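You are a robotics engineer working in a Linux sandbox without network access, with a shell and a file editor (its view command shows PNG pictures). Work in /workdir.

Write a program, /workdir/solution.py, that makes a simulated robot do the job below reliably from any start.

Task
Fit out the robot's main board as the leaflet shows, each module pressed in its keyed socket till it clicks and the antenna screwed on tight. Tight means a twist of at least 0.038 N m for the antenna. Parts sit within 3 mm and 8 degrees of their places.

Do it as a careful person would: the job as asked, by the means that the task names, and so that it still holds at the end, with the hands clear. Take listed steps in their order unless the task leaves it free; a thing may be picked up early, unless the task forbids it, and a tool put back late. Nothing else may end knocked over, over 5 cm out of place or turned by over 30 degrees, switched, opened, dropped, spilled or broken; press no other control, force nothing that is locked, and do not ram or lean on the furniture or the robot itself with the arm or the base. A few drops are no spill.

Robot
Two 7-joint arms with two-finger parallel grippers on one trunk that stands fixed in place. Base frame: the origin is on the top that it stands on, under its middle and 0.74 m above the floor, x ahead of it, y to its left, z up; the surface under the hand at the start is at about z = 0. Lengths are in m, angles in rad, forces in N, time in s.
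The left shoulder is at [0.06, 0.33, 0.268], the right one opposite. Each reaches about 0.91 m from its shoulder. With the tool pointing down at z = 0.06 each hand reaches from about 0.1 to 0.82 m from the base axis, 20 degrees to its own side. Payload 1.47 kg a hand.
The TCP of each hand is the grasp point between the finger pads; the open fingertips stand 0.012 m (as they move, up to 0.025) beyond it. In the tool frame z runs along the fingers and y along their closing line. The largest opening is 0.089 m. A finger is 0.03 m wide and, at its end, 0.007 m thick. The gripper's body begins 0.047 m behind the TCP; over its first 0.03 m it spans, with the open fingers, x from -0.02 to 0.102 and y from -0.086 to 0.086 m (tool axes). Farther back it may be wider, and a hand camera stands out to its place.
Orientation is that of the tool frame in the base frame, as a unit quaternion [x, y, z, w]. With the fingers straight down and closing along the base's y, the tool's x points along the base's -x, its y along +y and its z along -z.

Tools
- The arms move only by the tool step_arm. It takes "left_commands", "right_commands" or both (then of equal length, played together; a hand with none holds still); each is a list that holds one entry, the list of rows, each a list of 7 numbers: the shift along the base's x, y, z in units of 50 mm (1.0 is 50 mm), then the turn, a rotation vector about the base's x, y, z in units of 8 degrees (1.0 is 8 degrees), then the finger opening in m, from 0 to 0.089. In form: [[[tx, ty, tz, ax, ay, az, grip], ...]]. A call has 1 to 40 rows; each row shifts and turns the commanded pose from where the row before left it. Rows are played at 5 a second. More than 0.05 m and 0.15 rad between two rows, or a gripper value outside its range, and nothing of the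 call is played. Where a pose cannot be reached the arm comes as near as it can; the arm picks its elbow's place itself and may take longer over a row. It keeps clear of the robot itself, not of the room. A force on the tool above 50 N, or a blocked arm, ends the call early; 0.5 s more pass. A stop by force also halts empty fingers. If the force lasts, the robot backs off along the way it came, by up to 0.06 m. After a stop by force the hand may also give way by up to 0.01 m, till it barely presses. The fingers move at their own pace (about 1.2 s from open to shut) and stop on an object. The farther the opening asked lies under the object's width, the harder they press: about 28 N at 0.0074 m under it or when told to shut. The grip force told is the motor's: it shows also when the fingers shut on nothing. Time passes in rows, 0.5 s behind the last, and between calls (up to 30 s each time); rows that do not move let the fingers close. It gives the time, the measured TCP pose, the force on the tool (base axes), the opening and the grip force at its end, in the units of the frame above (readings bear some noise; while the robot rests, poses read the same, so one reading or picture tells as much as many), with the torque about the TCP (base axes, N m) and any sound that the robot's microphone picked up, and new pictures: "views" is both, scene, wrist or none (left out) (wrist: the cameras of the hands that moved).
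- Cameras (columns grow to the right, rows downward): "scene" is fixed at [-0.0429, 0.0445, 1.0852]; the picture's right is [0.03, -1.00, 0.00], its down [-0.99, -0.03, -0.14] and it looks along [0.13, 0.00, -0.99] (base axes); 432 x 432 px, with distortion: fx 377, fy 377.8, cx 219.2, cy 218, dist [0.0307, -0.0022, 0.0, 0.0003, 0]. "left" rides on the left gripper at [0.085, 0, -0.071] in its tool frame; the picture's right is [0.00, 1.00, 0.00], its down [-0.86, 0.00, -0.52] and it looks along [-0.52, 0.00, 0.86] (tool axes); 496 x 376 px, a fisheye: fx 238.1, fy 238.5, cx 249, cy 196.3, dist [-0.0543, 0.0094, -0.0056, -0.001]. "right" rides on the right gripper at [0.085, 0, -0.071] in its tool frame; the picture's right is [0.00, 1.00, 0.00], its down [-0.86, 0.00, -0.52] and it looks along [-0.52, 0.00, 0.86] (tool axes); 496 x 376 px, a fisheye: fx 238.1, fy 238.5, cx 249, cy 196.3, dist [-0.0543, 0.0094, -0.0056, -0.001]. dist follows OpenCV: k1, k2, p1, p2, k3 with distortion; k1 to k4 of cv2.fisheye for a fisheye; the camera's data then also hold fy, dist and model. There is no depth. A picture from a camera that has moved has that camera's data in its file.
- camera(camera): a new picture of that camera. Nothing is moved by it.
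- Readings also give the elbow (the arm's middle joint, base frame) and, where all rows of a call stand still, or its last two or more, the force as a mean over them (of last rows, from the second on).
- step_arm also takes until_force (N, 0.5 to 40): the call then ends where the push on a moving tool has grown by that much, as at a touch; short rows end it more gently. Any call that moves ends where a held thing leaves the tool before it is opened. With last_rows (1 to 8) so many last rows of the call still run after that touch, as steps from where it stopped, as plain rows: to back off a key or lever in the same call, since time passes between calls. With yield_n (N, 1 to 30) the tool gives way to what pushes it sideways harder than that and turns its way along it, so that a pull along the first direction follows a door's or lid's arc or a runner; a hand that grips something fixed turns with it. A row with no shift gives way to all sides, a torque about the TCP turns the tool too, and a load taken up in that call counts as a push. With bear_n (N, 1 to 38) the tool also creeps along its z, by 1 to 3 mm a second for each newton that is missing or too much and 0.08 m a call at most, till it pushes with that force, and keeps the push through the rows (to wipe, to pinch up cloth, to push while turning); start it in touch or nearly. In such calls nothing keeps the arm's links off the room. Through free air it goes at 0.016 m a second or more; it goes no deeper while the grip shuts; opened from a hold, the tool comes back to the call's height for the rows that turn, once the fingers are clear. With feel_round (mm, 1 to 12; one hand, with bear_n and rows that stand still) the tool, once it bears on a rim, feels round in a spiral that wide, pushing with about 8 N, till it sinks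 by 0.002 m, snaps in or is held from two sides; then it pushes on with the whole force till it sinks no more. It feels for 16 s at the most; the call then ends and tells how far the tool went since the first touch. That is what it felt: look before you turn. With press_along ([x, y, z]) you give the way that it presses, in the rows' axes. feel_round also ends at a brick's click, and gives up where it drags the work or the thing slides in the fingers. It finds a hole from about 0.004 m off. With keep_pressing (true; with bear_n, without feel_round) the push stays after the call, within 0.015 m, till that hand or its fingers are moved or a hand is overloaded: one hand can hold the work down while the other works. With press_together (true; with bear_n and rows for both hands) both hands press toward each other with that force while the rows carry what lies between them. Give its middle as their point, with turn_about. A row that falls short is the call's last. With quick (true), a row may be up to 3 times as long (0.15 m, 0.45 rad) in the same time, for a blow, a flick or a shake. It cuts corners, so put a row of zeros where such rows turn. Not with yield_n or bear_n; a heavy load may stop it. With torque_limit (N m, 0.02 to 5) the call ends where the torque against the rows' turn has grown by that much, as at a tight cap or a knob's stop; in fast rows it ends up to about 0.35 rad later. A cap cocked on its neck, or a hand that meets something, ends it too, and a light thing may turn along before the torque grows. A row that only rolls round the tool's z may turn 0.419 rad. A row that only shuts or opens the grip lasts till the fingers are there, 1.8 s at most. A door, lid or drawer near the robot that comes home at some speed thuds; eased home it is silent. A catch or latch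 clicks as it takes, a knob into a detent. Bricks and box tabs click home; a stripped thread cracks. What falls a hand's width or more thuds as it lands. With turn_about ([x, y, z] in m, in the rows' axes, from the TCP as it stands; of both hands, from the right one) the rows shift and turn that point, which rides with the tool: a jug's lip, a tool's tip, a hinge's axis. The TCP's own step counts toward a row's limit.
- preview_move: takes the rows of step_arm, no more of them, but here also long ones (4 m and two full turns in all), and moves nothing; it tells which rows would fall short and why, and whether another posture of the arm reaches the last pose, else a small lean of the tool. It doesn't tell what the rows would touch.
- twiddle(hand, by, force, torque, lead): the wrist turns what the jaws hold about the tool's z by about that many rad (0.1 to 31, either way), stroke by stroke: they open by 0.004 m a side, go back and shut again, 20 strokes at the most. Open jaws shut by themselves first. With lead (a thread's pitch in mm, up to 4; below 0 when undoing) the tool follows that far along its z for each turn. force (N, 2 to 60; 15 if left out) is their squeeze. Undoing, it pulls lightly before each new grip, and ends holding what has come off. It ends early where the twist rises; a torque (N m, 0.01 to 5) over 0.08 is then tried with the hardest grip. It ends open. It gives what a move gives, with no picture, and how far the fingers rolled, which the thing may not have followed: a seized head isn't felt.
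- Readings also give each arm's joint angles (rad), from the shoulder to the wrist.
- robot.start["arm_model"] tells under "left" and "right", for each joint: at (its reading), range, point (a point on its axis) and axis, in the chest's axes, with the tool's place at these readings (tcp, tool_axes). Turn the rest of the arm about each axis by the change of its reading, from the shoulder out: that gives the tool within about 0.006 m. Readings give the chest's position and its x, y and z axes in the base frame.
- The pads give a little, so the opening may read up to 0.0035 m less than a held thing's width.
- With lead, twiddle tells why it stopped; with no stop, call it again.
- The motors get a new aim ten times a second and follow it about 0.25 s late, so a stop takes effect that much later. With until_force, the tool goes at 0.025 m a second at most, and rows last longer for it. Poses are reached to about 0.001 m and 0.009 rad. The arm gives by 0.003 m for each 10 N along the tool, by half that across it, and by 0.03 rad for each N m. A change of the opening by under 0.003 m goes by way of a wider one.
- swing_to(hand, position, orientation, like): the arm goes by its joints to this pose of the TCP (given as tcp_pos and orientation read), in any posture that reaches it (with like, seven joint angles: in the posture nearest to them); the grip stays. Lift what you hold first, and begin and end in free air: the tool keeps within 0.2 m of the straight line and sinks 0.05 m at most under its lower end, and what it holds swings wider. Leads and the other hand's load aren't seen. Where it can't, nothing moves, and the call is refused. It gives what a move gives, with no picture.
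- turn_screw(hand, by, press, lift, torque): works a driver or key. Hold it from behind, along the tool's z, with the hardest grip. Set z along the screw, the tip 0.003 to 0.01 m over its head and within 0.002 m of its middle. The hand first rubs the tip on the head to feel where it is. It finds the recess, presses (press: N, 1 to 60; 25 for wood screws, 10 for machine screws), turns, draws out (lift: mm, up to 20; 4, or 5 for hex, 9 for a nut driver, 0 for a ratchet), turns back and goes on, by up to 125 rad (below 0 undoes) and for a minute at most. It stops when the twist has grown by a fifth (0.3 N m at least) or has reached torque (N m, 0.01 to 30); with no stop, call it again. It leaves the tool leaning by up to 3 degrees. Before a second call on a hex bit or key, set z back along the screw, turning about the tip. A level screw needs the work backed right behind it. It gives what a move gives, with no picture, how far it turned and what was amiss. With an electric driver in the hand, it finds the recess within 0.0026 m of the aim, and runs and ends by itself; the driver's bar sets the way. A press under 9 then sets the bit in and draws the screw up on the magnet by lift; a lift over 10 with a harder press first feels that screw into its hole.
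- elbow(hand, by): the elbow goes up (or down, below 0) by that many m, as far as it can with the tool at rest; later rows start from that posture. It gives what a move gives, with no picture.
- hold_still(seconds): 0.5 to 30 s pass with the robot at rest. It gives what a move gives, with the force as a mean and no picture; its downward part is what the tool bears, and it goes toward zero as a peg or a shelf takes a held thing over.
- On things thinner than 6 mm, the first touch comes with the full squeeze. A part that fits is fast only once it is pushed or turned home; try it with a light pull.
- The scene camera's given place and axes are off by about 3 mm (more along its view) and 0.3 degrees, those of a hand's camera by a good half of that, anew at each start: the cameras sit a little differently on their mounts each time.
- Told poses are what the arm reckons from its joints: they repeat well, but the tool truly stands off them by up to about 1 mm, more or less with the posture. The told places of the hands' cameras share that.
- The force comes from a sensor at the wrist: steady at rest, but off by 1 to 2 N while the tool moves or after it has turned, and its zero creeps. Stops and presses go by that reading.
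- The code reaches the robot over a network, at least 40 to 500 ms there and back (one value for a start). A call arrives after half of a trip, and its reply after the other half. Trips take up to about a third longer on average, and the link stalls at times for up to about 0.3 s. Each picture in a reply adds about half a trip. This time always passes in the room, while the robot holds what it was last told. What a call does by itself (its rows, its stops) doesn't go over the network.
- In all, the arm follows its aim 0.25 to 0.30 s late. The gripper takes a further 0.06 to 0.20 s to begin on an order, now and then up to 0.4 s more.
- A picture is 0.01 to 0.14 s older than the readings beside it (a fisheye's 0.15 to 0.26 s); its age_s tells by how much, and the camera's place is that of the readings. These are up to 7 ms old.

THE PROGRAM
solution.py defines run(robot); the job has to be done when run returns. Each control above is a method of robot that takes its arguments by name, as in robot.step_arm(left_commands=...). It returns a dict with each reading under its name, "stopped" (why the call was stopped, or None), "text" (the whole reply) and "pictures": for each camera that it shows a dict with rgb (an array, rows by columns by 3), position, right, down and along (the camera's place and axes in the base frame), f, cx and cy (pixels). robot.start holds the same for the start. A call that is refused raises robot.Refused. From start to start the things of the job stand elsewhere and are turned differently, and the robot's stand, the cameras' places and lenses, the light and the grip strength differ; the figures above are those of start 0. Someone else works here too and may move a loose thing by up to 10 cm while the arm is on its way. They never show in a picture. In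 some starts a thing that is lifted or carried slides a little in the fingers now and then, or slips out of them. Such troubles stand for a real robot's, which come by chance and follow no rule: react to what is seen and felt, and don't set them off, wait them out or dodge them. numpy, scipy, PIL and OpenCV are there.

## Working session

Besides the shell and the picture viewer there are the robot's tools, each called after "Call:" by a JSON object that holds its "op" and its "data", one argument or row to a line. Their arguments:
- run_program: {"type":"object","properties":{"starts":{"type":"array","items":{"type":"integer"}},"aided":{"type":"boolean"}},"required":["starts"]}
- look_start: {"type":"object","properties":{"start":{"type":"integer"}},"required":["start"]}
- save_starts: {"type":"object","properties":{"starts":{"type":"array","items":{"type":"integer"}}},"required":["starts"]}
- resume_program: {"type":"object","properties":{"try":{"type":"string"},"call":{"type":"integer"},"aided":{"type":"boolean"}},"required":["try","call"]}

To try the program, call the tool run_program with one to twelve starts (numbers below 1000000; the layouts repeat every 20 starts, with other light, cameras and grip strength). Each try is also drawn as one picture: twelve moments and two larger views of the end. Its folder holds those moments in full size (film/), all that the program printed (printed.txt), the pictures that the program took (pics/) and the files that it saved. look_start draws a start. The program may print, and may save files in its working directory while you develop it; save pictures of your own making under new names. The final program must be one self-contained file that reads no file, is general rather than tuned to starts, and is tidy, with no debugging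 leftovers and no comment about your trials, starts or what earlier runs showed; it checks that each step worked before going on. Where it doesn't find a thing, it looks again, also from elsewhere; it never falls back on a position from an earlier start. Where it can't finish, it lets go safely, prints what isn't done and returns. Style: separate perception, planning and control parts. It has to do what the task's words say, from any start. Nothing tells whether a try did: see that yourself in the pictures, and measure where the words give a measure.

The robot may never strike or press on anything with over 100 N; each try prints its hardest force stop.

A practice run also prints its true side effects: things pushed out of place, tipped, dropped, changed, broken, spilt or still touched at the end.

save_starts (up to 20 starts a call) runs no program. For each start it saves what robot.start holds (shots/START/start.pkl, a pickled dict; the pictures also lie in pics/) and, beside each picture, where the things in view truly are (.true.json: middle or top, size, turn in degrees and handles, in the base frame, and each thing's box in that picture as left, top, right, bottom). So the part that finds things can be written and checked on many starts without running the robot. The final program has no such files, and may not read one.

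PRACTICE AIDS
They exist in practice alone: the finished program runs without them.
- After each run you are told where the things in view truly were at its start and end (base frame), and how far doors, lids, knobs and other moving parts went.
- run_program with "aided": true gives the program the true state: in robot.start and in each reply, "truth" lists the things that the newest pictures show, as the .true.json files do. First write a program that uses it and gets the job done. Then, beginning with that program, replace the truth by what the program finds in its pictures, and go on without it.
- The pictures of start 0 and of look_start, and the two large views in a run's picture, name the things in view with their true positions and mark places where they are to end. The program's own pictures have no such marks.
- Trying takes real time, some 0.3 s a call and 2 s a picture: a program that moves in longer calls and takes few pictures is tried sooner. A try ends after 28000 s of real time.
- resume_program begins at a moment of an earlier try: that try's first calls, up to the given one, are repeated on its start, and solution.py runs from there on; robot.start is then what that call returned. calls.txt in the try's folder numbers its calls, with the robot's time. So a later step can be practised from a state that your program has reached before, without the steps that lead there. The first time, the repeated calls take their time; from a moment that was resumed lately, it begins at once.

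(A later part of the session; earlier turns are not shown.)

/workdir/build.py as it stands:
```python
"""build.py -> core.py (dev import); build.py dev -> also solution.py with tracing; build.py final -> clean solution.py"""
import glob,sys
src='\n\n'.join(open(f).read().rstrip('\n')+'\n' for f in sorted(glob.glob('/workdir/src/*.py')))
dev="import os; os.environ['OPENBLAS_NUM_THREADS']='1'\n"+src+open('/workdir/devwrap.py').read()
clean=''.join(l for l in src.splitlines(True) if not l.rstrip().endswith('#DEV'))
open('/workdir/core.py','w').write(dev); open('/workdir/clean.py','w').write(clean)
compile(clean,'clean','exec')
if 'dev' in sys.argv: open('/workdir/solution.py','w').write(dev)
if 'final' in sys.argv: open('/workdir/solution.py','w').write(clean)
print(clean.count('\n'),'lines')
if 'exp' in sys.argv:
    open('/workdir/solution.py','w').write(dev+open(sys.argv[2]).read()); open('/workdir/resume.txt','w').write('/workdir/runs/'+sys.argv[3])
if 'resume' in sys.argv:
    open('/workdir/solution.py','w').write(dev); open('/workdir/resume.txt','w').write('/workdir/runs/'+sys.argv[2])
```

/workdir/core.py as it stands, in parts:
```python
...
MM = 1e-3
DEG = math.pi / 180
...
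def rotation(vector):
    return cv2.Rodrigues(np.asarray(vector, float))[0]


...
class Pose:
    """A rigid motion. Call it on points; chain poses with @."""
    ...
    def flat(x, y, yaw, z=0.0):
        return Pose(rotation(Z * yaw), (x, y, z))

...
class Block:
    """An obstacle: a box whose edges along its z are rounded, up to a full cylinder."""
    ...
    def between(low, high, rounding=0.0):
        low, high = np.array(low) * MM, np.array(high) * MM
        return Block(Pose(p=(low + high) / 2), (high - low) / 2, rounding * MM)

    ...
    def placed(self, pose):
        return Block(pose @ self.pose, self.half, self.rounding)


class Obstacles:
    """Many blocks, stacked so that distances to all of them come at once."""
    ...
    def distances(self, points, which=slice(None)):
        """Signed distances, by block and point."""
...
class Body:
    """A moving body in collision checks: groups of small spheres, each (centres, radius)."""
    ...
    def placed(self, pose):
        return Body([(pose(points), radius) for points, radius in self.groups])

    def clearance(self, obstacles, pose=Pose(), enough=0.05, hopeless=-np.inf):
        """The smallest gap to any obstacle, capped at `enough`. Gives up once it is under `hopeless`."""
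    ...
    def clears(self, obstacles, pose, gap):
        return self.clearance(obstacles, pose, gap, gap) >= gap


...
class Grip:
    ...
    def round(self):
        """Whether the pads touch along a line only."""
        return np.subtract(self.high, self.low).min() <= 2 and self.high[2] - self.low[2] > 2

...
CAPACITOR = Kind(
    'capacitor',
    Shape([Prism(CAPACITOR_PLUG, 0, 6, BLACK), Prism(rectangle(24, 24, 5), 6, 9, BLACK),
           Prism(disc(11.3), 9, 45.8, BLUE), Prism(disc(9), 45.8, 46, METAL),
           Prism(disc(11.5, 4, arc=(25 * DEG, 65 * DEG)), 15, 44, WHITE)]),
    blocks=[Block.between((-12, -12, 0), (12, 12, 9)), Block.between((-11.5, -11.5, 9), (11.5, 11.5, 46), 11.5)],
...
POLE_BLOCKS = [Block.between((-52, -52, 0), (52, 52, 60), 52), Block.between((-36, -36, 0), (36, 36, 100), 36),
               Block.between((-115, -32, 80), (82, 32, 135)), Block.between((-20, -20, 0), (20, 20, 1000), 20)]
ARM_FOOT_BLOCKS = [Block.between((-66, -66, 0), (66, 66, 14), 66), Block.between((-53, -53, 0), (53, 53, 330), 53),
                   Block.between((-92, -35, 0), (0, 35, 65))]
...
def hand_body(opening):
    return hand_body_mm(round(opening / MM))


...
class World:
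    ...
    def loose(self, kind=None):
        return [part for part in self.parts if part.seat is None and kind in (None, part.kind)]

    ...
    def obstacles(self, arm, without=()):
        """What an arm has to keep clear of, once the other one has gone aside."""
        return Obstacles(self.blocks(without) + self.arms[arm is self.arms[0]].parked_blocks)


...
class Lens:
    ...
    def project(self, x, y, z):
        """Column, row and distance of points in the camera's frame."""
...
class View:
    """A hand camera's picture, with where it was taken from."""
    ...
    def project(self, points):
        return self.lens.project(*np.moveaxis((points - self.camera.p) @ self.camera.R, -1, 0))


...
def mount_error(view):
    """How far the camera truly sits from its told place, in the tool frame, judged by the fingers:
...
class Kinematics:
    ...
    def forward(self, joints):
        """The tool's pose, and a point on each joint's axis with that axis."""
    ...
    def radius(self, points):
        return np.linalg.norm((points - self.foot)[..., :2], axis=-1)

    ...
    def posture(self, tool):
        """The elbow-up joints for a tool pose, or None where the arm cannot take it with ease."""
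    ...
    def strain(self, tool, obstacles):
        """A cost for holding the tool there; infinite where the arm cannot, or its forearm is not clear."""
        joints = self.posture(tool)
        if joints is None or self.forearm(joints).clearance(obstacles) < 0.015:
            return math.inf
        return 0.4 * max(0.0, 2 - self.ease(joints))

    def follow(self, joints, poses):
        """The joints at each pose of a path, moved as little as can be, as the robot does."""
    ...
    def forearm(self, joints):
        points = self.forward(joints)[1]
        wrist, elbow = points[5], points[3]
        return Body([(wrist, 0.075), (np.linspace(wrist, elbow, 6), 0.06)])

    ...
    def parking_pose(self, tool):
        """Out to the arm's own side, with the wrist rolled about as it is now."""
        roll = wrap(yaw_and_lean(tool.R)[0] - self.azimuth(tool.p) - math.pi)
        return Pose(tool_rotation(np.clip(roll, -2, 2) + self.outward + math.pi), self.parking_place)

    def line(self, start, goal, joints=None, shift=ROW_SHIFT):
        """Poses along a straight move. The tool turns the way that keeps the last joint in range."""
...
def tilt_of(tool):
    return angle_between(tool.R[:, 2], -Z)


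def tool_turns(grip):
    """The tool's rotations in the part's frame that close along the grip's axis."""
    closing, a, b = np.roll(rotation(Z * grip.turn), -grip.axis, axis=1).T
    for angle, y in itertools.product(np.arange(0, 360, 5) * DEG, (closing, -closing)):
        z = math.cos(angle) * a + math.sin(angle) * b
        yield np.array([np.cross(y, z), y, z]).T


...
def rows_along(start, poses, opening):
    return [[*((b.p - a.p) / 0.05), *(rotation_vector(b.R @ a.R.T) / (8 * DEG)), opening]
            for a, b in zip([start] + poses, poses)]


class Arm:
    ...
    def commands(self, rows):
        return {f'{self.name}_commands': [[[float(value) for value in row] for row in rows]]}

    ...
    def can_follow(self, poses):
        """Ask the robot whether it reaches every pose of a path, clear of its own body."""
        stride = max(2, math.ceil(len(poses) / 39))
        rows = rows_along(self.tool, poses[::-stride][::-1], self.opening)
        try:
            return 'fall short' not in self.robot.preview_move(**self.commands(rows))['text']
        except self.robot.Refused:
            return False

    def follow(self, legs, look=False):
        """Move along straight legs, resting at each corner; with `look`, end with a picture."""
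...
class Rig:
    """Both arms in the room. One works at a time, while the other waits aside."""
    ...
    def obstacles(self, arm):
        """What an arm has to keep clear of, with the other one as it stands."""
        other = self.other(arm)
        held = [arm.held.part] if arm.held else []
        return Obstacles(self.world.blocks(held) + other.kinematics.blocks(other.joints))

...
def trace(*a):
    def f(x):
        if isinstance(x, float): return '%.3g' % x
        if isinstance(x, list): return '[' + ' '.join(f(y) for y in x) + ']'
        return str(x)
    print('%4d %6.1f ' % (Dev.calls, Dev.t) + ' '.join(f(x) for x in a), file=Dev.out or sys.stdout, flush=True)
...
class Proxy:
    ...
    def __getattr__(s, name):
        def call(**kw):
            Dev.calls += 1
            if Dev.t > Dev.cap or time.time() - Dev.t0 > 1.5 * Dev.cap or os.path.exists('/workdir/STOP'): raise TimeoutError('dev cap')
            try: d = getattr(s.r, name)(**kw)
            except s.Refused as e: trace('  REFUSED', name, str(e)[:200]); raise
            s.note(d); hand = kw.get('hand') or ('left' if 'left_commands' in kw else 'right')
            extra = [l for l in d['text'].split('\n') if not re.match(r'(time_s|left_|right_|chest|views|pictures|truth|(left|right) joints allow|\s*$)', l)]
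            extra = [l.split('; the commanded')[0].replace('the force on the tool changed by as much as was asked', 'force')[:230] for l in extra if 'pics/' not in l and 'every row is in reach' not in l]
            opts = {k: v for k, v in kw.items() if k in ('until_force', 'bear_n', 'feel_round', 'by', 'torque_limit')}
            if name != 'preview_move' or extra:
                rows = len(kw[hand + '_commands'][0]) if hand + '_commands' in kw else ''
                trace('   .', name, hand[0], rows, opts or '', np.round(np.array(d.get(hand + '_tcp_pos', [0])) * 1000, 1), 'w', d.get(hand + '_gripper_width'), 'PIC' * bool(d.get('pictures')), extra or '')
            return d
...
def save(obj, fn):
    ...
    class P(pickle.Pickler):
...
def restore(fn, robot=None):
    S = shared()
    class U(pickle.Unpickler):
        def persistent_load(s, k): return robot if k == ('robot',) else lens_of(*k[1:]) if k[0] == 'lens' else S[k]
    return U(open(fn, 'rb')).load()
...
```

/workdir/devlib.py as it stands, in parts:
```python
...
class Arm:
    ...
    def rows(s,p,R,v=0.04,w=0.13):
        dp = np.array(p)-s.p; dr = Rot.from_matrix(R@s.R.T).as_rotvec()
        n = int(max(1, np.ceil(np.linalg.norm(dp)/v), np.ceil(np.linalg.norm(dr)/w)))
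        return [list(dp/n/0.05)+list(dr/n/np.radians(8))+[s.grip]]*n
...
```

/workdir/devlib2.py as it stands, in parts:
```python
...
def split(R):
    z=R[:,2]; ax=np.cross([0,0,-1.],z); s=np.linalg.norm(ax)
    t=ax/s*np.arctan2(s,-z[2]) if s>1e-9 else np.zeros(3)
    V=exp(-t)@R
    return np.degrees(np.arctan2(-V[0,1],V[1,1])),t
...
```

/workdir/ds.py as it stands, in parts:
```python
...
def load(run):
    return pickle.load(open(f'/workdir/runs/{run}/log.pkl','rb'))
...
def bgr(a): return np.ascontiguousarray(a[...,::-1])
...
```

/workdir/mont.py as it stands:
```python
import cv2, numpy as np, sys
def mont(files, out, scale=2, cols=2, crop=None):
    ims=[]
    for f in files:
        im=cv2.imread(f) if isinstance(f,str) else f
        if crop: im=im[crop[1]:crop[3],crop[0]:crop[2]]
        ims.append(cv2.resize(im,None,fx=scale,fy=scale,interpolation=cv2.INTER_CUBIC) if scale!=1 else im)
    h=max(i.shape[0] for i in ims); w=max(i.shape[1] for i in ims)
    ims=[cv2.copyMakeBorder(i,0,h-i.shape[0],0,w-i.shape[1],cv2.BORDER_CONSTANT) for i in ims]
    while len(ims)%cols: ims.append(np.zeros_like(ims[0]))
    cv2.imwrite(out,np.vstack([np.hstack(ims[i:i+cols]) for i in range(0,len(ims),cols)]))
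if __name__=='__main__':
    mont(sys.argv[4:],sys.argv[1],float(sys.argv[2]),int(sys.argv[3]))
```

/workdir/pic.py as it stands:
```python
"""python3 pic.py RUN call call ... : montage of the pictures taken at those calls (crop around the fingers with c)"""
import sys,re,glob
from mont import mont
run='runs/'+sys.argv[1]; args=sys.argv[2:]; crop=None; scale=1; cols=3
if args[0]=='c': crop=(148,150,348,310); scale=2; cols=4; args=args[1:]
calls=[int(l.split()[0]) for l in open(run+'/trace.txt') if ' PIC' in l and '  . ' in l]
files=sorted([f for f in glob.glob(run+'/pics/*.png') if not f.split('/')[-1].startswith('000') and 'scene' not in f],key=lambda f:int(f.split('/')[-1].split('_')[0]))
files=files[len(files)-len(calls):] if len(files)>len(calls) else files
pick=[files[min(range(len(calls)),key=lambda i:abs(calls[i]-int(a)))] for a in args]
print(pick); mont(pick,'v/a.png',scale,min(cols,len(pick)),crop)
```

```bash
cd /workdir && cat > t14.py <<'E'
from core import *
import collections
D=pickle.load(open('runs/031_start2/probe.pkl','rb'))
job,_,_=restore(sorted(glob.glob('runs/030_start2/ck*'))[5]) if (glob:=__import__('glob')) else None
W=job.world
C=collections.Counter(); rows=[]
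for name,R,p,t in D:
    l=[x for x in t.split('\n') if 'fall short' in x or 'every row' in x][0]
    key=re.sub(r'[-\d.]+','#',l.split('hand',1)[-1])[:230]; C[key]+=1
    K=W.arms[name=='right']; O=W.arms[name!='right']; tool=Pose(R,p); q=K.posture(tool)
    bad='no clear posture' in l
    hb=hand_body(0.089)
    f=lambda blocks:(hb.clearance(Obstacles(blocks),tool,0.3)/MM,K.forearm(q).clearance(Obstacles(blocks),Pose(),0.3)/MM)
    pts=K.forward(q)[1]
    rows.append((bad,'every row' in l,*f([b.placed(Pose(p=K.foot)) for b in ARM_FOOT_BLOCKS]),*f(POLE_BLOCKS),*f([b.placed(Pose(p=O.foot)) for b in ARM_FOOT_BLOCKS]),K.radius(pts[5])/MM,*q))
for k,v in C.most_common(12): print(v,k)
A=np.array(rows,float); np.save('probe.npy',A)
print('bad',A[:,0].sum())
for j,n in ((2,'own'),(4,'pole'),(6,'other')):
    others=[k for k in (2,4,6) if k!=j]; m=(A[:,others].min(axis=1)>60)
    print(n,[(lo,int(((A[:,j]>=lo)&(A[:,j]<hi)&m).sum()),int((A[:,0]*((A[:,j]>=lo)&(A[:,j]<hi)&m)).sum())) for lo,hi in zip([0,5,10,15,20,25,30,40,50,60],[5,10,15,20,25,30,40,50,60,80])])
print(A[A[:,0]>0][:40,2:].round(1))
E
python3 t14.py
```

```text
386  would fall short: row # (row #: the arm would meet the robot's body; short by # m and # rad; another posture of the arm reaches the last pose)
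342 every row is in reach
78  would fall short: row # (row #: the arm would meet the robot's body; short by # m and # rad; no clear posture reaches the last pose from here; it does with the tool turned by [#, #, #] rad about the base axes)
40  would fall short: row # (row #: joint #, # at its end (# is at the shoulder); short by # m and # rad; another posture of the arm reaches the last pose)
18  would fall short: row # (row #: the arm would meet the robot's body; short by # m and # rad; no clear posture reaches the last pose from here)
18  would fall short: row # (row #: the arm would meet the other arm; short by # m and # rad; no clear posture reaches the last pose from here; it does with the tool turned by [#, #, #] rad about the base axes)
8  would fall short: row # (row #: joint #, # at its end (# is at the shoulder); short by # m and # rad; no clear posture reaches the last pose from here; it does with the tool turned by [#, #, #] rad about the base axes)
4  would fall short: row # (row #: joint #, # at its end (# is at the shoulder); short by # m and # rad; no clear posture reaches the last pose from here)
3  would fall short: row # (row #: joint # at its end (# is at the shoulder); short by # m and # rad; another posture of the arm reaches the last pose)
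2  would fall short: row # (row #: the arm would meet the other arm; short by # m and # rad; no clear posture reaches the last pose from here)
1  would fall short: row # (row #: joint #, #, # at its end (# is at the shoulder); short by # m and # rad; another posture of the arm reaches the last pose)
bad 128.0
own [(0, 14, 14), (5, 22, 19), (10, 28, 19), (15, 22, 10), (20, 20, 4), (25, 22, 3), (30, 46, 0), (40, 54, 0), (50, 44, 0), (60, 56, 0)]
pole [(0, 28, 1), (5, 53, 1), (10, 52, 0), (15, 37, 0), (20, 28, 0), (25, 33, 0), (30, 55, 0), (40, 37, 0), (50, 37, 0), (60, 31, 0)]
other [(0, 9, 9), (5, 14, 14), (10, 8, 6), (15, 13, 6), (20, 8, 4), (25, 8, 1), (30, 23, 5), (40, 13, 1), (50, 7, 0), (60, 14, 0)]
[[300.  156.1  96.2  17.7   7.4  49.8 494.8   1.5   0.5   0.    1.8  -0.    0.9  -1.5]
 [ 11.3  20.2 147.  203.1 300.  300.  176.7   0.7  -0.5   0.    3.    0.    1.2   0.7]
 [300.  171.7 278.1  65.4  21.5  44.  625.1   1.3   1.1   0.    0.9   0.3   1.2   0.2]
 [ 28.7  59.4 300.  296.9 300.  300.  234.8  -0.9  -0.    0.    2.8   0.4   1.2  -2.1]
 [ 16.3  35.9 236.7 253.3 300.  300.  195.1   0.3  -0.4   0.    2.9  -0.2   1.3  -0.8]
 [  9.8  32.5  69.3  85.9 300.  300.  200.8   1.3  -0.2   0.    2.9  -0.3   1.4   1.6]
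 [ 11.2  37.   86.2 104.1 300.  300.  206.7   1.2  -0.2   0.    2.9  -0.1   1.3   0.9]
 [300.  171.7 252.5 101.2   8.2 123.3 618.    1.2   1.1   0.    1.    0.9   1.3  -1.5]
 [ 13.5  70.  300.  297.4 300.  300.  249.4  -0.8  -0.    0.    2.8  -0.1   1.3   1.8]
 [ 28.8  73.6 269.1 263.7 300.  300.  253.8   0.1  -0.    0.    2.8  -0.3   1.4   0.4]
 [300.  156.8 206.2  84.1   5.3 109.  521.2   1.2   0.6   0.    1.7   1.    0.9   0. ]
 [  7.8  24.3  64.2  89.  300.  300.  187.5   1.3  -0.3   0.    3.    0.2   1.1  -1.5]
 [300.  171.4 290.3  56.3  17.   23.6 626.1   1.3   1.1   0.    0.9   0.4   0.9   2.5]
 [300.  158.7  66.1  77.2  10.6 104.7 509.6   1.3   0.7   0.    1.7   0.9   1.3  -2.3]
 [300.  157.3 218.8  43.9  10.6  30.1 552.2   1.4   0.7   0.    1.5  -0.3   1.   -0.4]
 [300.  161.1 169.3  63.4  11.8  51.  579.6   1.3   0.8   0.    1.3   0.2   1.3  -2.5]
 [300.  166.  258.2  55.2  35.3  24.1 604.3   1.3   1.    0.    1.1   0.    1.1   0.8]
 [  7.4  29.8 300.  259.2 300.  300.  197.5  -1.6  -0.2   0.    2.9  -0.3   1.2   1.4]
 [ 14.3  66.8 300.  300.  300.  300.  242.8  -1.9   0.    0.    2.8  -0.2   1.3  -2.4]
 [  2.7  39.2 145.6 238.3 300.  300.  204.9   0.5  -0.3   0.    2.9   0.2   1.3  -2.2]
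 [300.  156.1  90.9  23.6  34.5  79.  465.4   1.4   0.5   0.    1.9  -0.    0.8   2.5]
 [300.  156.3 106.8  30.9   9.8  58.7 495.9   1.4   0.6   0.    1.8  -0.2   0.7  -2.8]
 [ 10.4  41.5 147.7 202.  300.  300.  213.2   0.6  -0.2   0.    2.9   0.    1.3   0.4]
 [300.  168.6 204.4  85.9   2.5  88.7 623.    1.2   1.    0.    0.9   0.5   1.6  -2.5]
 [  8.6  40.5 198.3 253.3 300.  300.  209.7   0.1  -0.3   0.    2.9   0.2   1.3   2.7]
 [  8.1  23.8  13.3  59.1 300.  300.  182.1   1.7  -0.4   0.    3.   -0.2   1.4  -2. ]
 [  6.9  26.8 266.6 251.6 300.  300.  193.3  -0.3  -0.2   0.    3.   -0.3   1.3  -1.8]
 [ 17.3  32.6 251.3 256.6 300.  300.  201.3  -0.6  -0.2   0.    2.9   0.5   1.3  -0.1]
 [ 11.   16.3 300.  206.8 300.  300.  173.8  -0.6  -0.4   0.    3.   -0.3   1.3  -1.8]
 [ 18.6  28.8  21.1  53.9 300.  300.  192.9   1.9  -0.3   0.    3.   -0.2   1.3   0.8]
 [ 13.6  52.4 300.  261.4 300.  300.  227.9  -2.4  -0.1   0.    2.8   0.3   1.3  -2.2]
 [  5.9  38.7 300.  275.3 300.  300.  208.9  -1.3  -0.1   0.    2.9   0.3   1.2   2.2]
 [ 14.4  20.4 295.8 248.5 300.  300.  184.3  -0.6  -0.2   0.    3.    0.2   1.   -0. ]
 [ 16.9  54.3 165.5 252.2 300.  300.  230.4   0.3  -0.1   0.    2.8   0.2   1.4  -0.6]
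 [ 16.9  25.9 251.8 208.3 300.  300.  182.1  -0.5  -0.5   0.    3.    0.3   1.3  -0.2]
 [ 13.1  66.8 300.  279.6 300.  300.  246.3  -0.6  -0.1   0.    2.8  -0.1   1.3  -1.3]
 [300.  156.1 182.3  49.4  16.7  76.8 496.4   1.4   0.5   0.    1.8   0.3   0.8  -0.7]
 [300.  156.6 176.6  53.6   7.7  55.3 529.3   1.4   0.6   0.    1.6   0.1   0.9  -0.8]
 [300.  158.9 210.4  84.2  16.5  93.8 565.3   1.2   0.8   0.    1.4   0.7   1.1  -2.5]
 [300.  156.1  42.2  19.   13.3  50.8 494.7   1.5   0.6   0.    1.8   0.1   1.3  -2.5]]
```

```bash
cd /workdir && cat > t15.py <<'E'
from core import *
import glob
D=pickle.load(open('runs/031_start2/probe.pkl','rb')); A=np.load('probe.npy')
W=restore(sorted(glob.glob('runs/030_start2/ck*'))[5])[0].world
hb=hand_body(0.089); own=(A[:,2]<80)&(A[:,4]>10); oth=(A[:,6]<80)&(A[:,4]>10)&(A[:,5]>25)
for nm,m in (('own',own),('other',oth)):
  bad=A[m,0]>0; print(nm,m.sum(),bad.sum())
  for z0,z1 in ((0,330),(60,330),(100,330),(140,330),(180,330),(0,200),(0,140),(60,200)):
    c=[]
    for (name,R,p,t),k in zip(D,m):
        if k: c.append(hb.clearance(Obstacles([Block.between((-53,-53,z0),(53,53,z1),53).placed(Pose(p=a.foot)) for a in W.arms]),Pose(R,p),0.3)/MM)
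    c=np.array(c); e=[((c<th)&~bad).sum()+((c>=th)&bad).sum() for th in range(60)]
    print(z0,z1,'best',np.argmin(e),min(e),'max bad',np.sort(c[bad])[-4:].round(),'min good',np.sort(c[~bad])[:4].round())
  for r0,r1 in((0,250),(45,250),(45,150),(100,280),(45,200)):
    c=[]
    for (name,R,p,t),k in zip(D,m):
        if k: c.append(Obstacles([Block.between((-1,-1,0),(1,1,330),1).placed(Pose(p=a.foot)) for a in W.arms]).distances(Pose(R,p)(-np.linspace(r0,r1,20)[:,None]*Z*MM)).min()/MM)
    c=np.array(c); e=[((c<th)&~bad).sum()+((c>=th)&bad).sum() for th in range(200)]
    print('axis',r0,r1,'best',np.argmin(e),min(e),'max bad',np.sort(c[bad])[-4:].round(),'min good',np.sort(c[~bad])[:4].round())
E
python3 t15.py
```

```text
own 427 77
0 330 best 14 33 max bad [29. 32. 36. 51.] min good [ 6.  7.  9. 10.]
60 330 best 14 34 max bad [34. 36. 36. 53.] min good [ 6.  7.  9. 10.]
100 330 best 17 42 max bad [46. 48. 50. 55.] min good [ 6.  7.  9. 10.]
140 330 best 18 61 max bad [56. 61. 61. 79.] min good [ 6.  9. 11. 14.]
180 330 best 22 69 max bad [69. 76. 82. 87.] min good [ 9. 11. 18. 19.]
0 200 best 14 33 max bad [29. 32. 36. 51.] min good [ 6.  7. 10. 11.]
0 140 best 17 31 max bad [29. 32. 36. 51.] min good [ 6.  7. 10. 12.]
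60 200 best 14 34 max bad [34. 36. 36. 53.] min good [ 6.  7. 10. 11.]
axis 0 250 best 110 52 max bad [130. 134. 135. 177.] min good [75. 85. 86. 89.]
axis 45 250 best 136 44 max bad [147. 148. 154. 177.] min good [112. 113. 117. 119.]
axis 45 150 best 136 44 max bad [147. 148. 154. 177.] min good [112. 113. 117. 119.]
axis 100 280 best 164 44 max bad [183. 184. 185. 193.] min good [139. 142. 145. 155.]
axis 45 200 best 136 44 max bad [147. 148. 154. 177.] min good [112. 113. 117. 119.]
other 120 41
0 330 best 22 15 max bad [33. 35. 35. 43.] min good [13. 15. 15. 17.]
60 330 best 17 16 max bad [33. 35. 35. 43.] min good [13. 15. 15. 17.]
100 330 best 19 19 max bad [35. 35. 35. 43.] min good [13. 15. 15. 17.]
140 330 best 22 22 max bad [43. 49. 50. 58.] min good [13. 15. 15. 17.]
180 330 best 34 24 max bad [58. 61. 65. 66.] min good [13. 15. 15. 17.]
0 200 best 22 13 max bad [35. 39. 43. 69.] min good [15. 18. 19. 21.]
0 140 best 22 13 max bad [44. 45. 47. 85.] min good [18. 19. 21. 22.]
60 200 best 19 14 max bad [35. 39. 43. 69.] min good [15. 18. 19. 21.]
axis 0 250 best 119 25 max bad [152. 153. 162. 169.] min good [ 96. 108. 116. 117.]
axis 45 250 best 143 18 max bad [152. 154. 162. 169.] min good [117. 124. 124. 125.]
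axis 45 150 best 143 16 max bad [154. 162. 170. 175.] min good [126. 131. 135. 138.]
axis 100 280 best 161 20 max bad [164. 166. 169. 174.] min good [114. 115. 118. 118.]
axis 45 200 best 147 18 max bad [154. 157. 162. 169.] min good [125. 126. 130. 135.]
```

```bash
cd /workdir && cat > t15.py <<'E'
from core import *
import glob
D=pickle.load(open('runs/031_start2/probe.pkl','rb')); A=np.load('probe.npy')
W=restore(sorted(glob.glob('runs/030_start2/ck*'))[5])[0].world
hb=hand_body(0.089); m=((A[:,2]<80)|(A[:,6]<80))&(A[:,4]>10)&(A[:,5]>25)
bad=A[m,0]>0; col=Obstacles([Block.between((-53,-53,0),(53,53,330),53).placed(Pose(p=a.foot)) for a in W.arms])
box=Obstacles([ARM_FOOT_BLOCKS[2].placed(Pose(p=a.foot)) for a in W.arms])
groups={'tips':[0,1,2,6,7,8],'link':[3,4,5,9,10,11],'palm':[12,13,14],'cam':[15,16],'wrist':[17]}
C=np.array([[Body([hb.groups[i] for i in g]).clearance(o,Pose(R,p),0.3)/MM for o in (col,box) for g in groups.values()] for (name,R,p,t),k in zip(D,m) if k])
names=[n+s for s in ('','_box') for n in groups]
th=np.zeros(10)
for it in range(4):
    for j in range(10):
        def err(v):
            t=th.copy(); t[j]=v; pr=(C<t).any(axis=1); return (pr&~bad).sum()+(~pr&bad).sum()
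        th[j]=min(range(0,70),key=err)
pr=(C<th).any(axis=1); print(dict(zip(names,th)),'false alarm',(pr&~bad).sum(),'missed',(~pr&bad).sum(),len(bad),bad.sum())
print(C[~pr&bad].round())
E
python3 t15.py
```

```text
{'tips': 19.0, 'link': 17.0, 'palm': 36.0, 'cam': 11.0, 'wrist': 0.0, 'tips_box': 23.0, 'link_box': 0.0, 'palm_box': 0.0, 'cam_box': 0.0, 'wrist_box': 0.0} false alarm 23 missed 15 544 118
[[ 29.  32.  59. 132. 125.  77.  81. 101. 186. 172.]
 [ 29.  58.  74. 151. 129.  82. 110. 129. 209. 203.]
 [ 45.  17.  43.  87.  61.  80.  82. 106. 148. 180.]
 [ 21.  23.  50. 127. 105.  62.  72. 100. 158. 176.]
 [ 22.  26.  53. 106. 116.  40.  68.  84. 165. 150.]
 [ 25.  44.  44. 124.  88.  62.  88.  98. 173. 161.]
 [ 77.  71.  45.  11.  50. 107. 117. 118. 100. 183.]
 [ 61.  33.  60.  99.  67. 103.  82.  97. 129. 148.]
 [158. 147.  83. 149.  35. 186. 182. 138. 219. 168.]
 [ 50.  22.  43.  98.  38. 103.  81. 105. 180. 158.]
 [ 25.  44.  56. 135. 102.  74.  92. 113. 197. 185.]
 [ 24.  49.  55.  52. 125.  72.  98. 101. 111. 172.]
 [ 68.  39.  45.  73.  32. 110.  89. 114. 151. 171.]
 [ 48.  47.  43. 112.  55. 103. 115. 133. 216. 199.]
 [ 73.  51.  65.  55.  95.  93.  69.  85. 118. 129.]]
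```

```bash
cd /workdir && cat > e3.py <<'E'
def plain_run(robot):
    import glob
    rig=Rig(robot); out=[]
    W=restore(sorted(glob.glob('/workdir/runs/030_start2/ck*'))[-3])[0].world
    for a in rig.arms:
        a.opening=0.032
        a.follow([a.kinematics.line(a.tool,a.kinematics.parking_pose(a.tool),a.joints)])
    part=W.loose(CAPACITOR)[0]; print(part.middle)
    cands=[]
    for i,K in enumerate(W.arms):
        obs=W.obstacles(K,[part])
        for grip in CAPACITOR.grips[::2]:
            for n,R in enumerate(tool_turns(grip)):
                if (n//2)%2 or -part.pose.R[2]@R[:,2]<math.cos(61*DEG): continue
                for z in (0.025,0.04):
                  for dx in (-0.01,0,0.01):
                    tool=part.pose@Pose(R,Z*z+R[:,0]*dx-R[:,2]*0.016)
                    if K.strain(tool,obs)<math.inf and hand_body(0.032).clears(obs,tool,MM): cands.append((i,tool,z,dx))
    print(len(cands),sum(c[0] for c in cands))
    for i,tool,z,dx in cands[:900]:
        a=rig.arms[i]
        t=robot.r.preview_move(**a.commands(rows_along(a.tool,[tool],a.opening)))['text']
        out.append((i,tool.R,tool.p,z,dx,t))
    pickle.dump(out,open('probe.pkl','wb'))
E
python3 build.py exp e3.py x
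```

```text
2567 lines
```

Call:
{"op": "run_program", "data": {
  "starts": [2],
  "aided": true
}}

```text
start 2: the program ran to its end; ended at 24 s after 39 calls; force stops 0; side effects: none; picture: runs/032_start2/film.png
truly, at the start (base frame, m): gyro module middle [0.016, 0.108, 0.008], turned 66.0 degrees; processor board middle [0.324, -0.277, 0.015], turned 178.0 degrees; fuse middle [0.109, 0.19, 0.004], turned -97.0 degrees; fuse middle [0.168, 0.112, 0.014], turned 154.0 degrees; relay middle [0.173, -0.406, 0.014], turned -113.0 degrees; capacitor middle [0.026, -0.248, 0.023], turned -25.0 degrees; capacitor middle [0.354, -0.128, 0.023], turned -73.0 degrees; driver card middle [0.228, 0.12, 0.011], turned 84.0 degrees; driver card middle [0.352, 0.355, 0.021], turned 170.0 degrees; driver card middle [0.084, 0.005, 0.021], turned 37.0 degrees; driver card middle [0.081, 0.166, 0.021], turned -136.0 degrees; radio module middle [0.218, -0.413, 0.013], turned -167.0 degrees; antenna middle [0.202, -0.299, 0.038], turned -90.0 degrees; leaflet middle [0.495, 0.014, 0.133], turned -91.0 degrees
truly, at the end (base frame, m): gyro module middle [0.016, 0.108, 0.008], turned 66.0 degrees; processor board middle [0.324, -0.277, 0.015], turned 178.0 degrees; fuse middle [0.109, 0.19, 0.004], turned -97.0 degrees; fuse middle [0.168, 0.112, 0.014], turned 154.0 degrees; relay middle [0.173, -0.406, 0.014], turned -113.0 degrees; capacitor middle [0.026, -0.248, 0.023], turned -25.0 degrees; capacitor middle [0.354, -0.128, 0.023], turned -73.0 degrees; driver card middle [0.228, 0.12, 0.011], turned 84.0 degrees; driver card middle [0.352, 0.355, 0.021], turned 170.0 degrees; driver card middle [0.084, 0.005, 0.021], turned 37.0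 degrees; driver card middle [0.081, 0.166, 0.021], turned -136.0 degrees; radio module middle [0.218, -0.413, 0.013], turned -167.0 degrees; antenna middle [0.202, -0.299, 0.038], turned -90.0 degrees
[ 0.0267 -0.2479  0.0234]
37 29
sim 14 real 37 cpu 4 calls 2
```

```bash
cd /workdir && cat > t15.py <<'E'
from core import *
import glob
D=pickle.load(open(sorted(glob.glob('runs/*_start2/probe.pkl'))[-1],'rb'))
W=restore(sorted(glob.glob('runs/030_start2/ck*'))[-3])[0].world
hb=hand_body(0.032); col=Obstacles([Block.between((-53,-53,0),(53,53,330),53).placed(Pose(p=a.foot)) for a in W.arms])
groups={'tips':[0,1,2,6,7,8],'link':[3,4,5,9,10,11],'palm':[12,13,14],'cam':[15,16],'wrist':[17]}
rows=[]
for i,R,p,z,dx,t in D:
    tool=Pose(R,p); ok='no clear posture' not in t
    rows.append((i,ok,tilt_of(tool)/DEG,math.atan2(-R[1,2],-R[0,2])/DEG,np.sign(R[2,0]),z/MM,dx/MM,*[Body([hb.groups[i] for i in g]).clearance(col,tool,0.3)/MM for g in groups.values()]))
A=np.array(rows,float); print(len(A),A[:,1].sum())
for i in (0,1):
    m=A[:,0]==i; print(i,m.sum(),A[m,1].sum()); print(A[m&(A[:,1]>0)].round()[::max(1,int(A[m,1].sum())//25)])
c=A[:,7:].min(axis=1)
for lo in range(0,40,4): m=(c>=lo)&(c<lo+4); print(lo,m.sum(),A[m,1].sum())
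E
python3 t15.py
```

```text
37 2.0
0 8 0.0
[]
1 29 2.0
[[  1.   1.  40.  64.  -1.  25.  10.  13.  27.  42. 122.  92.]
 [  1.   1.  40. 124.  -1.  25.  10.  24.  49.  61. 139. 109.]]
0 10 0.0
4 8 0.0
8 7 0.0
12 6 1.0
16 3 0.0
20 1 0.0
24 2 1.0
28 0 0.0
32 0 0.0
36 0 0.0
```

```bash
cd /workdir && ls shots/2 shots/2/pics; python3 - <<'E'
import json,glob,numpy as np
rows=[]
for s in range(20):
    T={}
    for f in glob.glob(f'shots/{s}/**/*.true.json',recursive=True):
        d=json.load(open(f)); d=d if isinstance(d,list) else d.get('things',d)
        for t in d: T[(t['name'],tuple(t['centre']))]=t
    for (n,c),t in T.items():
        if n=='leaflet': continue
        rows.append((min(np.hypot(c[0]-0.06,abs(c[1])-0.33),9),np.hypot(*c[:2]),s,n,c,t.get('tilt')))
print(len(rows))
for r in sorted(rows)[:14]: print('foot %.3f'%r[0],r[2:])
for r in sorted(rows,key=lambda r:r[1])[:10]: print('pole %.3f'%r[1],r[2:])
for r in sorted(rows)[-5:]: print('far %.3f'%r[0],r[2:])
E
```

```text
shots/2:
pics
start.pkl

shots/2/pics:
000_left.json
000_left.png
000_left.true.json
000_right.json
000_right.png
000_right.true.json
000_scene.json
000_scene.png
000_scene.true.json
259
foot 0.089 (2, 'capacitor', (0.026, -0.248, 0.023), 0)
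foot 0.098 (13, 'capacitor', (0.153, -0.361, 0.012), 92)
foot 0.099 (13, 'relay', (0.097, -0.422, 0.014), 0)
foot 0.100 (16, 'capacitor', (0.138, -0.392, 0.014), 83)
foot 0.109 (6, 'driver card', (0.163, 0.294, 0.021), 0)
foot 0.114 (5, 'processor board', (0.17, -0.36, 0.013), 0)
foot 0.116 (11, 'driver card', (0.093, 0.219, 0.021), 0)
foot 0.127 (6, 'processor board', (0.164, -0.257, 0.013), 0)
foot 0.128 (8, 'relay', (0.156, -0.245, 0.014), 0)
foot 0.129 (14, 'processor board', (0.132, -0.223, 0.013), 0)
foot 0.130 (4, 'radio module', (0.187, -0.358, 0.013), 0)
foot 0.134 (18, 'driver card', (0.112, 0.207, 0.021), 0)
foot 0.135 (11, 'capacitor', (0.132, -0.216, 0.023), 0)
foot 0.136 (2, 'relay', (0.173, -0.406, 0.014), 0)
pole 0.084 (2, 'driver card', (0.084, 0.005, 0.021), 0)
pole 0.088 (10, 'driver card', (0.084, -0.027, 0.021), 0)
pole 0.091 (5, 'driver card', (0.091, -0.003, 0.021), 0)
pole 0.109 (2, 'gyro module', (0.016, 0.108, 0.008), 0)
pole 0.115 (19, 'driver card', (0.085, 0.078, 0.021), 0)
pole 0.120 (0, 'fuse', (0.076, 0.093, 0.014), 0)
pole 0.124 (10, 'driver card', (0.099, 0.074, 0.021), 0)
pole 0.124 (0, 'capacitor', (0.12, -0.033, 0.023), 0)
pole 0.130 (16, 'fuse', (-0.04, -0.124, 0.014), 0)
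pole 0.133 (13, 'fuse', (0.074, 0.11, 0.014), 0)
far 0.500 (17, 'capacitor', (0.44, 0.005, 0.023), 0)
far 0.507 (1, 'capacitor', (0.557, -0.229, 0.023), 0)
far 0.518 (9, 'radio module', (0.479, -0.026, 0.013), 0)
far 0.531 (8, 'capacitor', (0.576, -0.203, 0.023), 0)
far 0.576 (4, 'driver card', (0.541, 0.013, 0.021), 0)
```

```bash
cd /workdir && head -40 runs/030_start4/trace.txt | cut -c1-150; ls runs/030_start4/pics | head -30 | tr '\n' ' '; cat runs/030_start4/pics/001_left.json; sed -n 1,40p ds.py; python3 pic.py 030_start4 1 2 6 8 14 16
```

```text
   0    0.0 ROUND gyro module real 1 cpu 2
   1    2.8    . step_arm l 5  [461.1 -41.4 319.4] w 0.0888 PIC 
   2    4.2    . step_arm r 3  [  68.1 -730.3  356.3] w 0.0888 PIC 
   4    9.1    . step_arm l 19  [237.4 711.2 330.8] w 0.0888  
   4    9.1 go left [0.2374 0.7106 0.33  ] legs [18] twist 0.95
   5   11.0    . swing_to l   [237.6 711.4 331. ] w 0.0888  
   7   15.1    . step_arm r 17  [ 341.2 -185.5  344.1] w 0.0888 PIC 
   7   15.1 go right [ 0.3416 -0.1855  0.3434] legs [15] twist 1.14
   8   17.5    . swing_to r   [ 341.7 -185.9  344.2] w 0.0888  
  10   19.5    . step_arm r 7  [334.7   8.4 343.6] w 0.0888 PIC 
  10   19.5 go right [0.3355 0.0084 0.3434] legs [5] twist 0.25
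  12   24.1    . step_arm r 18  [ 237.6 -710.8  330.6] w 0.0888  
  12   24.1 go right [ 0.2376 -0.7107  0.33  ] legs [17] twist 1.10
  13   26.1    . swing_to r   [ 237.7 -710.6  330.2] w 0.0888  
  15   29.4    . step_arm l 13  [392.3 273.4 348.9] w 0.0888 PIC 
  15   29.4 go left [0.3918 0.2724 0.349 ] legs [11] twist 0.74
  15   29.4 bench 1.92 74130
  15   29.4 leaflet 1.67 83504
  15   29.4 ROUND gyro module real 37 cpu 8
  16   36.2    . swing_to l   [392.6 273.4 348.4] w 0.0888  
  18   38.5    . step_arm l 8  [252.9 132.2 188.8] w 0.0888 PIC 
  18   38.5 go left [0.253  0.1314 0.1892] legs [6] twist 0.27
  20   41.2    . step_arm l 9  [523.3 163.1 189.2] w 0.0888 PIC 
  20   41.2 go left [0.5222 0.1619 0.1894] legs [7] twist 0.11
  22   44.0    . step_arm l 9  [ 477.2 -132.1  172.7] w 0.0888 PIC 
  22   44.0 go left [ 0.4771 -0.1326  0.1737] legs [7] twist 0.33
  24   46.4    . step_arm l 7  [ 264.9 -129.6  188.6] w 0.0888 PIC 
  24   46.4 go left [ 0.2641 -0.1307  0.1889] legs [5] twist 0.56
  26   52.1    . step_arm l 23  [ 251.7 -245.3  147.7] w 0.0888 PIC 
  26   52.1 go left [ 0.2516 -0.2462  0.1484] legs [4 10 5] twist 0.52
  28   54.4    . step_arm l 8  [ 480.5 -226.8  147.9] w 0.0888 PIC 
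  28   54.4 go left [ 0.4797 -0.2272  0.1486] legs [6] twist 0.27
  30   60.1    . step_arm l 23  [238.2 710.5 328.9] w 0.0888  
  30   60.1 go left [0.2374 0.7106 0.33  ] legs [22] twist 0.78
  31   61.8    . swing_to l   [237.9 710.2 328.4] w 0.0888  
  33   64.3    . step_arm r 9  [ 477.8 -594.1  174.2] w 0.0888 PIC 
  33   64.3 go right [ 0.4779 -0.5938  0.173 ] legs [7] twist 0.24
  35   67.0    . step_arm r 8  [ 217.  -570.3  183.9] w 0.0888 PIC 
  35   67.0 go right [ 0.2165 -0.5693  0.1848] legs [6] twist 0.05
  35   67.0    spot [ 0.472 -0.068] 4.69 [('fus', 3172, 3.4) ('dri', 6563, 3.5) ('rad', 1063, 1.0)]
000_left.json 000_left.png 000_right.json 000_right.png 000_scene.json 000_scene.png 001_left.json 001_left.png 002_right.json 002_right.png 008_right.json 008_right.png 012_right.json 012_right.png 018_left.json 018_left.png 023_left.json 023_left.png 025_left.json 025_left.png 028_left.json 028_left.png 030_left.json 030_left.png 033_left.json 033_left.png 036_left.json 036_left.png 042_right.json 042_right.png {"position": [0.3756, -0.042, 0.391], "right": [-0.0003, 1.0, -0.0006], "down": [0.8563, 0.0006, 0.5166], "along": [0.5166, -0.0003, -0.8563], "f": 238.1, "cx": 249.0, "cy": 196.3, "fy": 238.5, "dist": [-0.0543, 0.0094, -0.0056, -0.001], "model": "fisheye", "age_s": 0.231}import os; os.environ['OPENBLAS_NUM_THREADS']='1'
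import pickle,glob,numpy as np,cv2
from mont import mont
def load(run):
    return pickle.load(open(f'/workdir/runs/{run}/log.pkl','rb'))
RUNS=['016_start%d'%s for s in (1,2,5,6,7,10,11,15)]+['013_start0','013_start2']
def bgr(a): return np.ascontiguousarray(a[...,::-1])
def closeups(D):
    """{(i,name): (truth, [log entries])}"""
    from core import View
    out={}
    T=[t for t in D['truth'] if t['name']!='leaflet']
    for l in D['log']:
        if l['tag'].startswith('part'):
            w=l['tag'].split(); i=int(w[1]); nm=' '.join(w[2:])
            t=T[i] if i<len(T) and T[i]['name']==nm else None
            if t is None: continue
            out.setdefault((i,nm),(t,[]))[1].append(l)
    return out
def crop(v,c,r=60,img=None):
    u=v.project(np.array(c)).astype(int)
    im=cv2.copyMakeBorder(bgr(v.rgb) if img is None else img,r+300,r+300,r+300,r+300,cv2.BORDER_CONSTANT)
    return im[u[1]+300:u[1]+300+2*r,u[0]+300:u[0]+300+2*r]
def overlay(s,shape,pose,r=None,scale=3,found=False,centre=None):
    from core import visible_edges,find_edges
    v=s.view; im=np.clip(bgr(v.rgb)*1.3,0,255).astype(np.uint8)
    c=pose(shape.middle) if centre is None else centre
    if r: 
        u,w,_=v.project(c); x0,y0=int(u)-r,int(w)-r
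        im=cv2.warpAffine(im,np.float32([[1,0,-x0],[0,1,-y0]]),(2*r,2*r))
    else: x0=y0=0
    im=cv2.resize(im,None,fx=scale,fy=scale,interpolation=cv2.INTER_CUBIC)
    P,A,c1,c2=visible_edges(shape,pose,s)
    u,w,_=v.project(P+s.shift)
    for a,b in zip(u,w):
        x,y=int((a-x0+.5)*scale),int((b-y0+.5)*scale)
        if 0<=x<im.shape[1]-1 and 0<=y<im.shape[0]-1: im[y:y+2,x:x+2]=(0,255,255)
    return im
def world_of(D):
    from core import World,Kinematics,Pose
['runs/030_start4/pics/001_left.png', 'runs/030_start4/pics/002_right.png', 'runs/030_start4/pics/008_right.png', 'runs/030_start4/pics/008_right.png', 'runs/030_start4/pics/018_left.png', 'runs/030_start4/pics/018_left.png']
```

View /workdir/v/a.png

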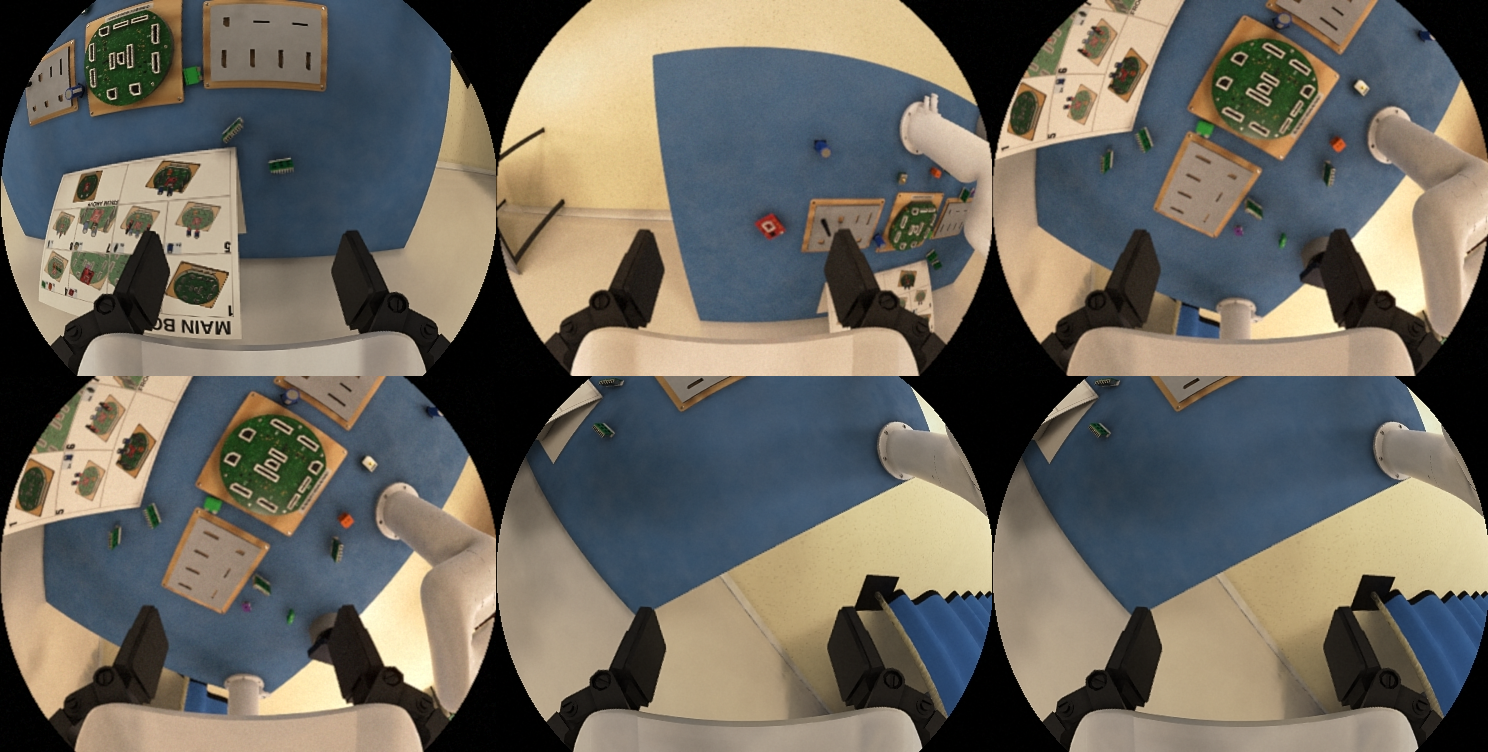

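```bash
cd /workdir && cat >> ds.py <<'E'
def run_views(run,mount=None):
    """{picture number: View} of a run, with the opening from the trace"""
    import json,re
    from core import View,mount_error
    from PIL import Image
    L=[l.split() for l in open(f'runs/{run}/trace.txt') if ' PIC' in l and '  . ' in l]
    files=sorted([f for f in glob.glob(f'runs/{run}/pics/*.png') if not f.split('/')[-1].startswith('000') and 'scene' not in f],key=lambda f:int(f.split('/')[-1].split('_')[0]))
    out={}; err={}
    for l,f in zip(L,files[len(files)-len(L):]):
        pic=json.load(open(f[:-3]+'json')); pic['rgb']=np.array(Image.open(f).convert('RGB')); w=float(l[l.index('w')+1]); h=l[4]
        if h not in err: err[h]=mount_error(View(pic,w))
        out[int(l[0])]=View(pic,w,err[h])
    return out
def wire(v,segs,scale=1):
    im=np.clip(bgr(v.rgb)*1.3,0,255).astype(np.uint8); im=cv2.resize(im,None,fx=scale,fy=scale)
    for a,b in segs:
        u,w,_=v.project(np.linspace(a,b,150))
        for x,y in zip(u*scale,w*scale):
            if 0<=x<im.shape[1] and 0<=y<im.shape[0]: im[int(y),int(x)]=(0,0,255)
    return im
E
cat > t16.py <<'E'
from ds import *
from core import *
V=run_views('030_start4')
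yaw=-85*DEG; P=Pose.flat(*(np.array([0.628,-0.266,0])-rotation(Z*yaw)@Y*0.0973)[:2],yaw)
tri=np.array([(0,0,.006),(0,.1507,.262),(0,.193,0)])
segs=[(P(tri[i-1]+X*s),P(tri[i]+X*s)) for i in range(3) for s in (-.21,.21)]+[(P(t-X*.21),P(t+X*.21)) for t in tri]
ims=[wire(V[c],segs) for c in (1,18,269,271,277,294)]
cv2.imwrite('v/a.png',np.vstack([np.hstack(ims[:3]),np.hstack(ims[3:])]))
E
python3 t16.py
```

```text
(no output)
```

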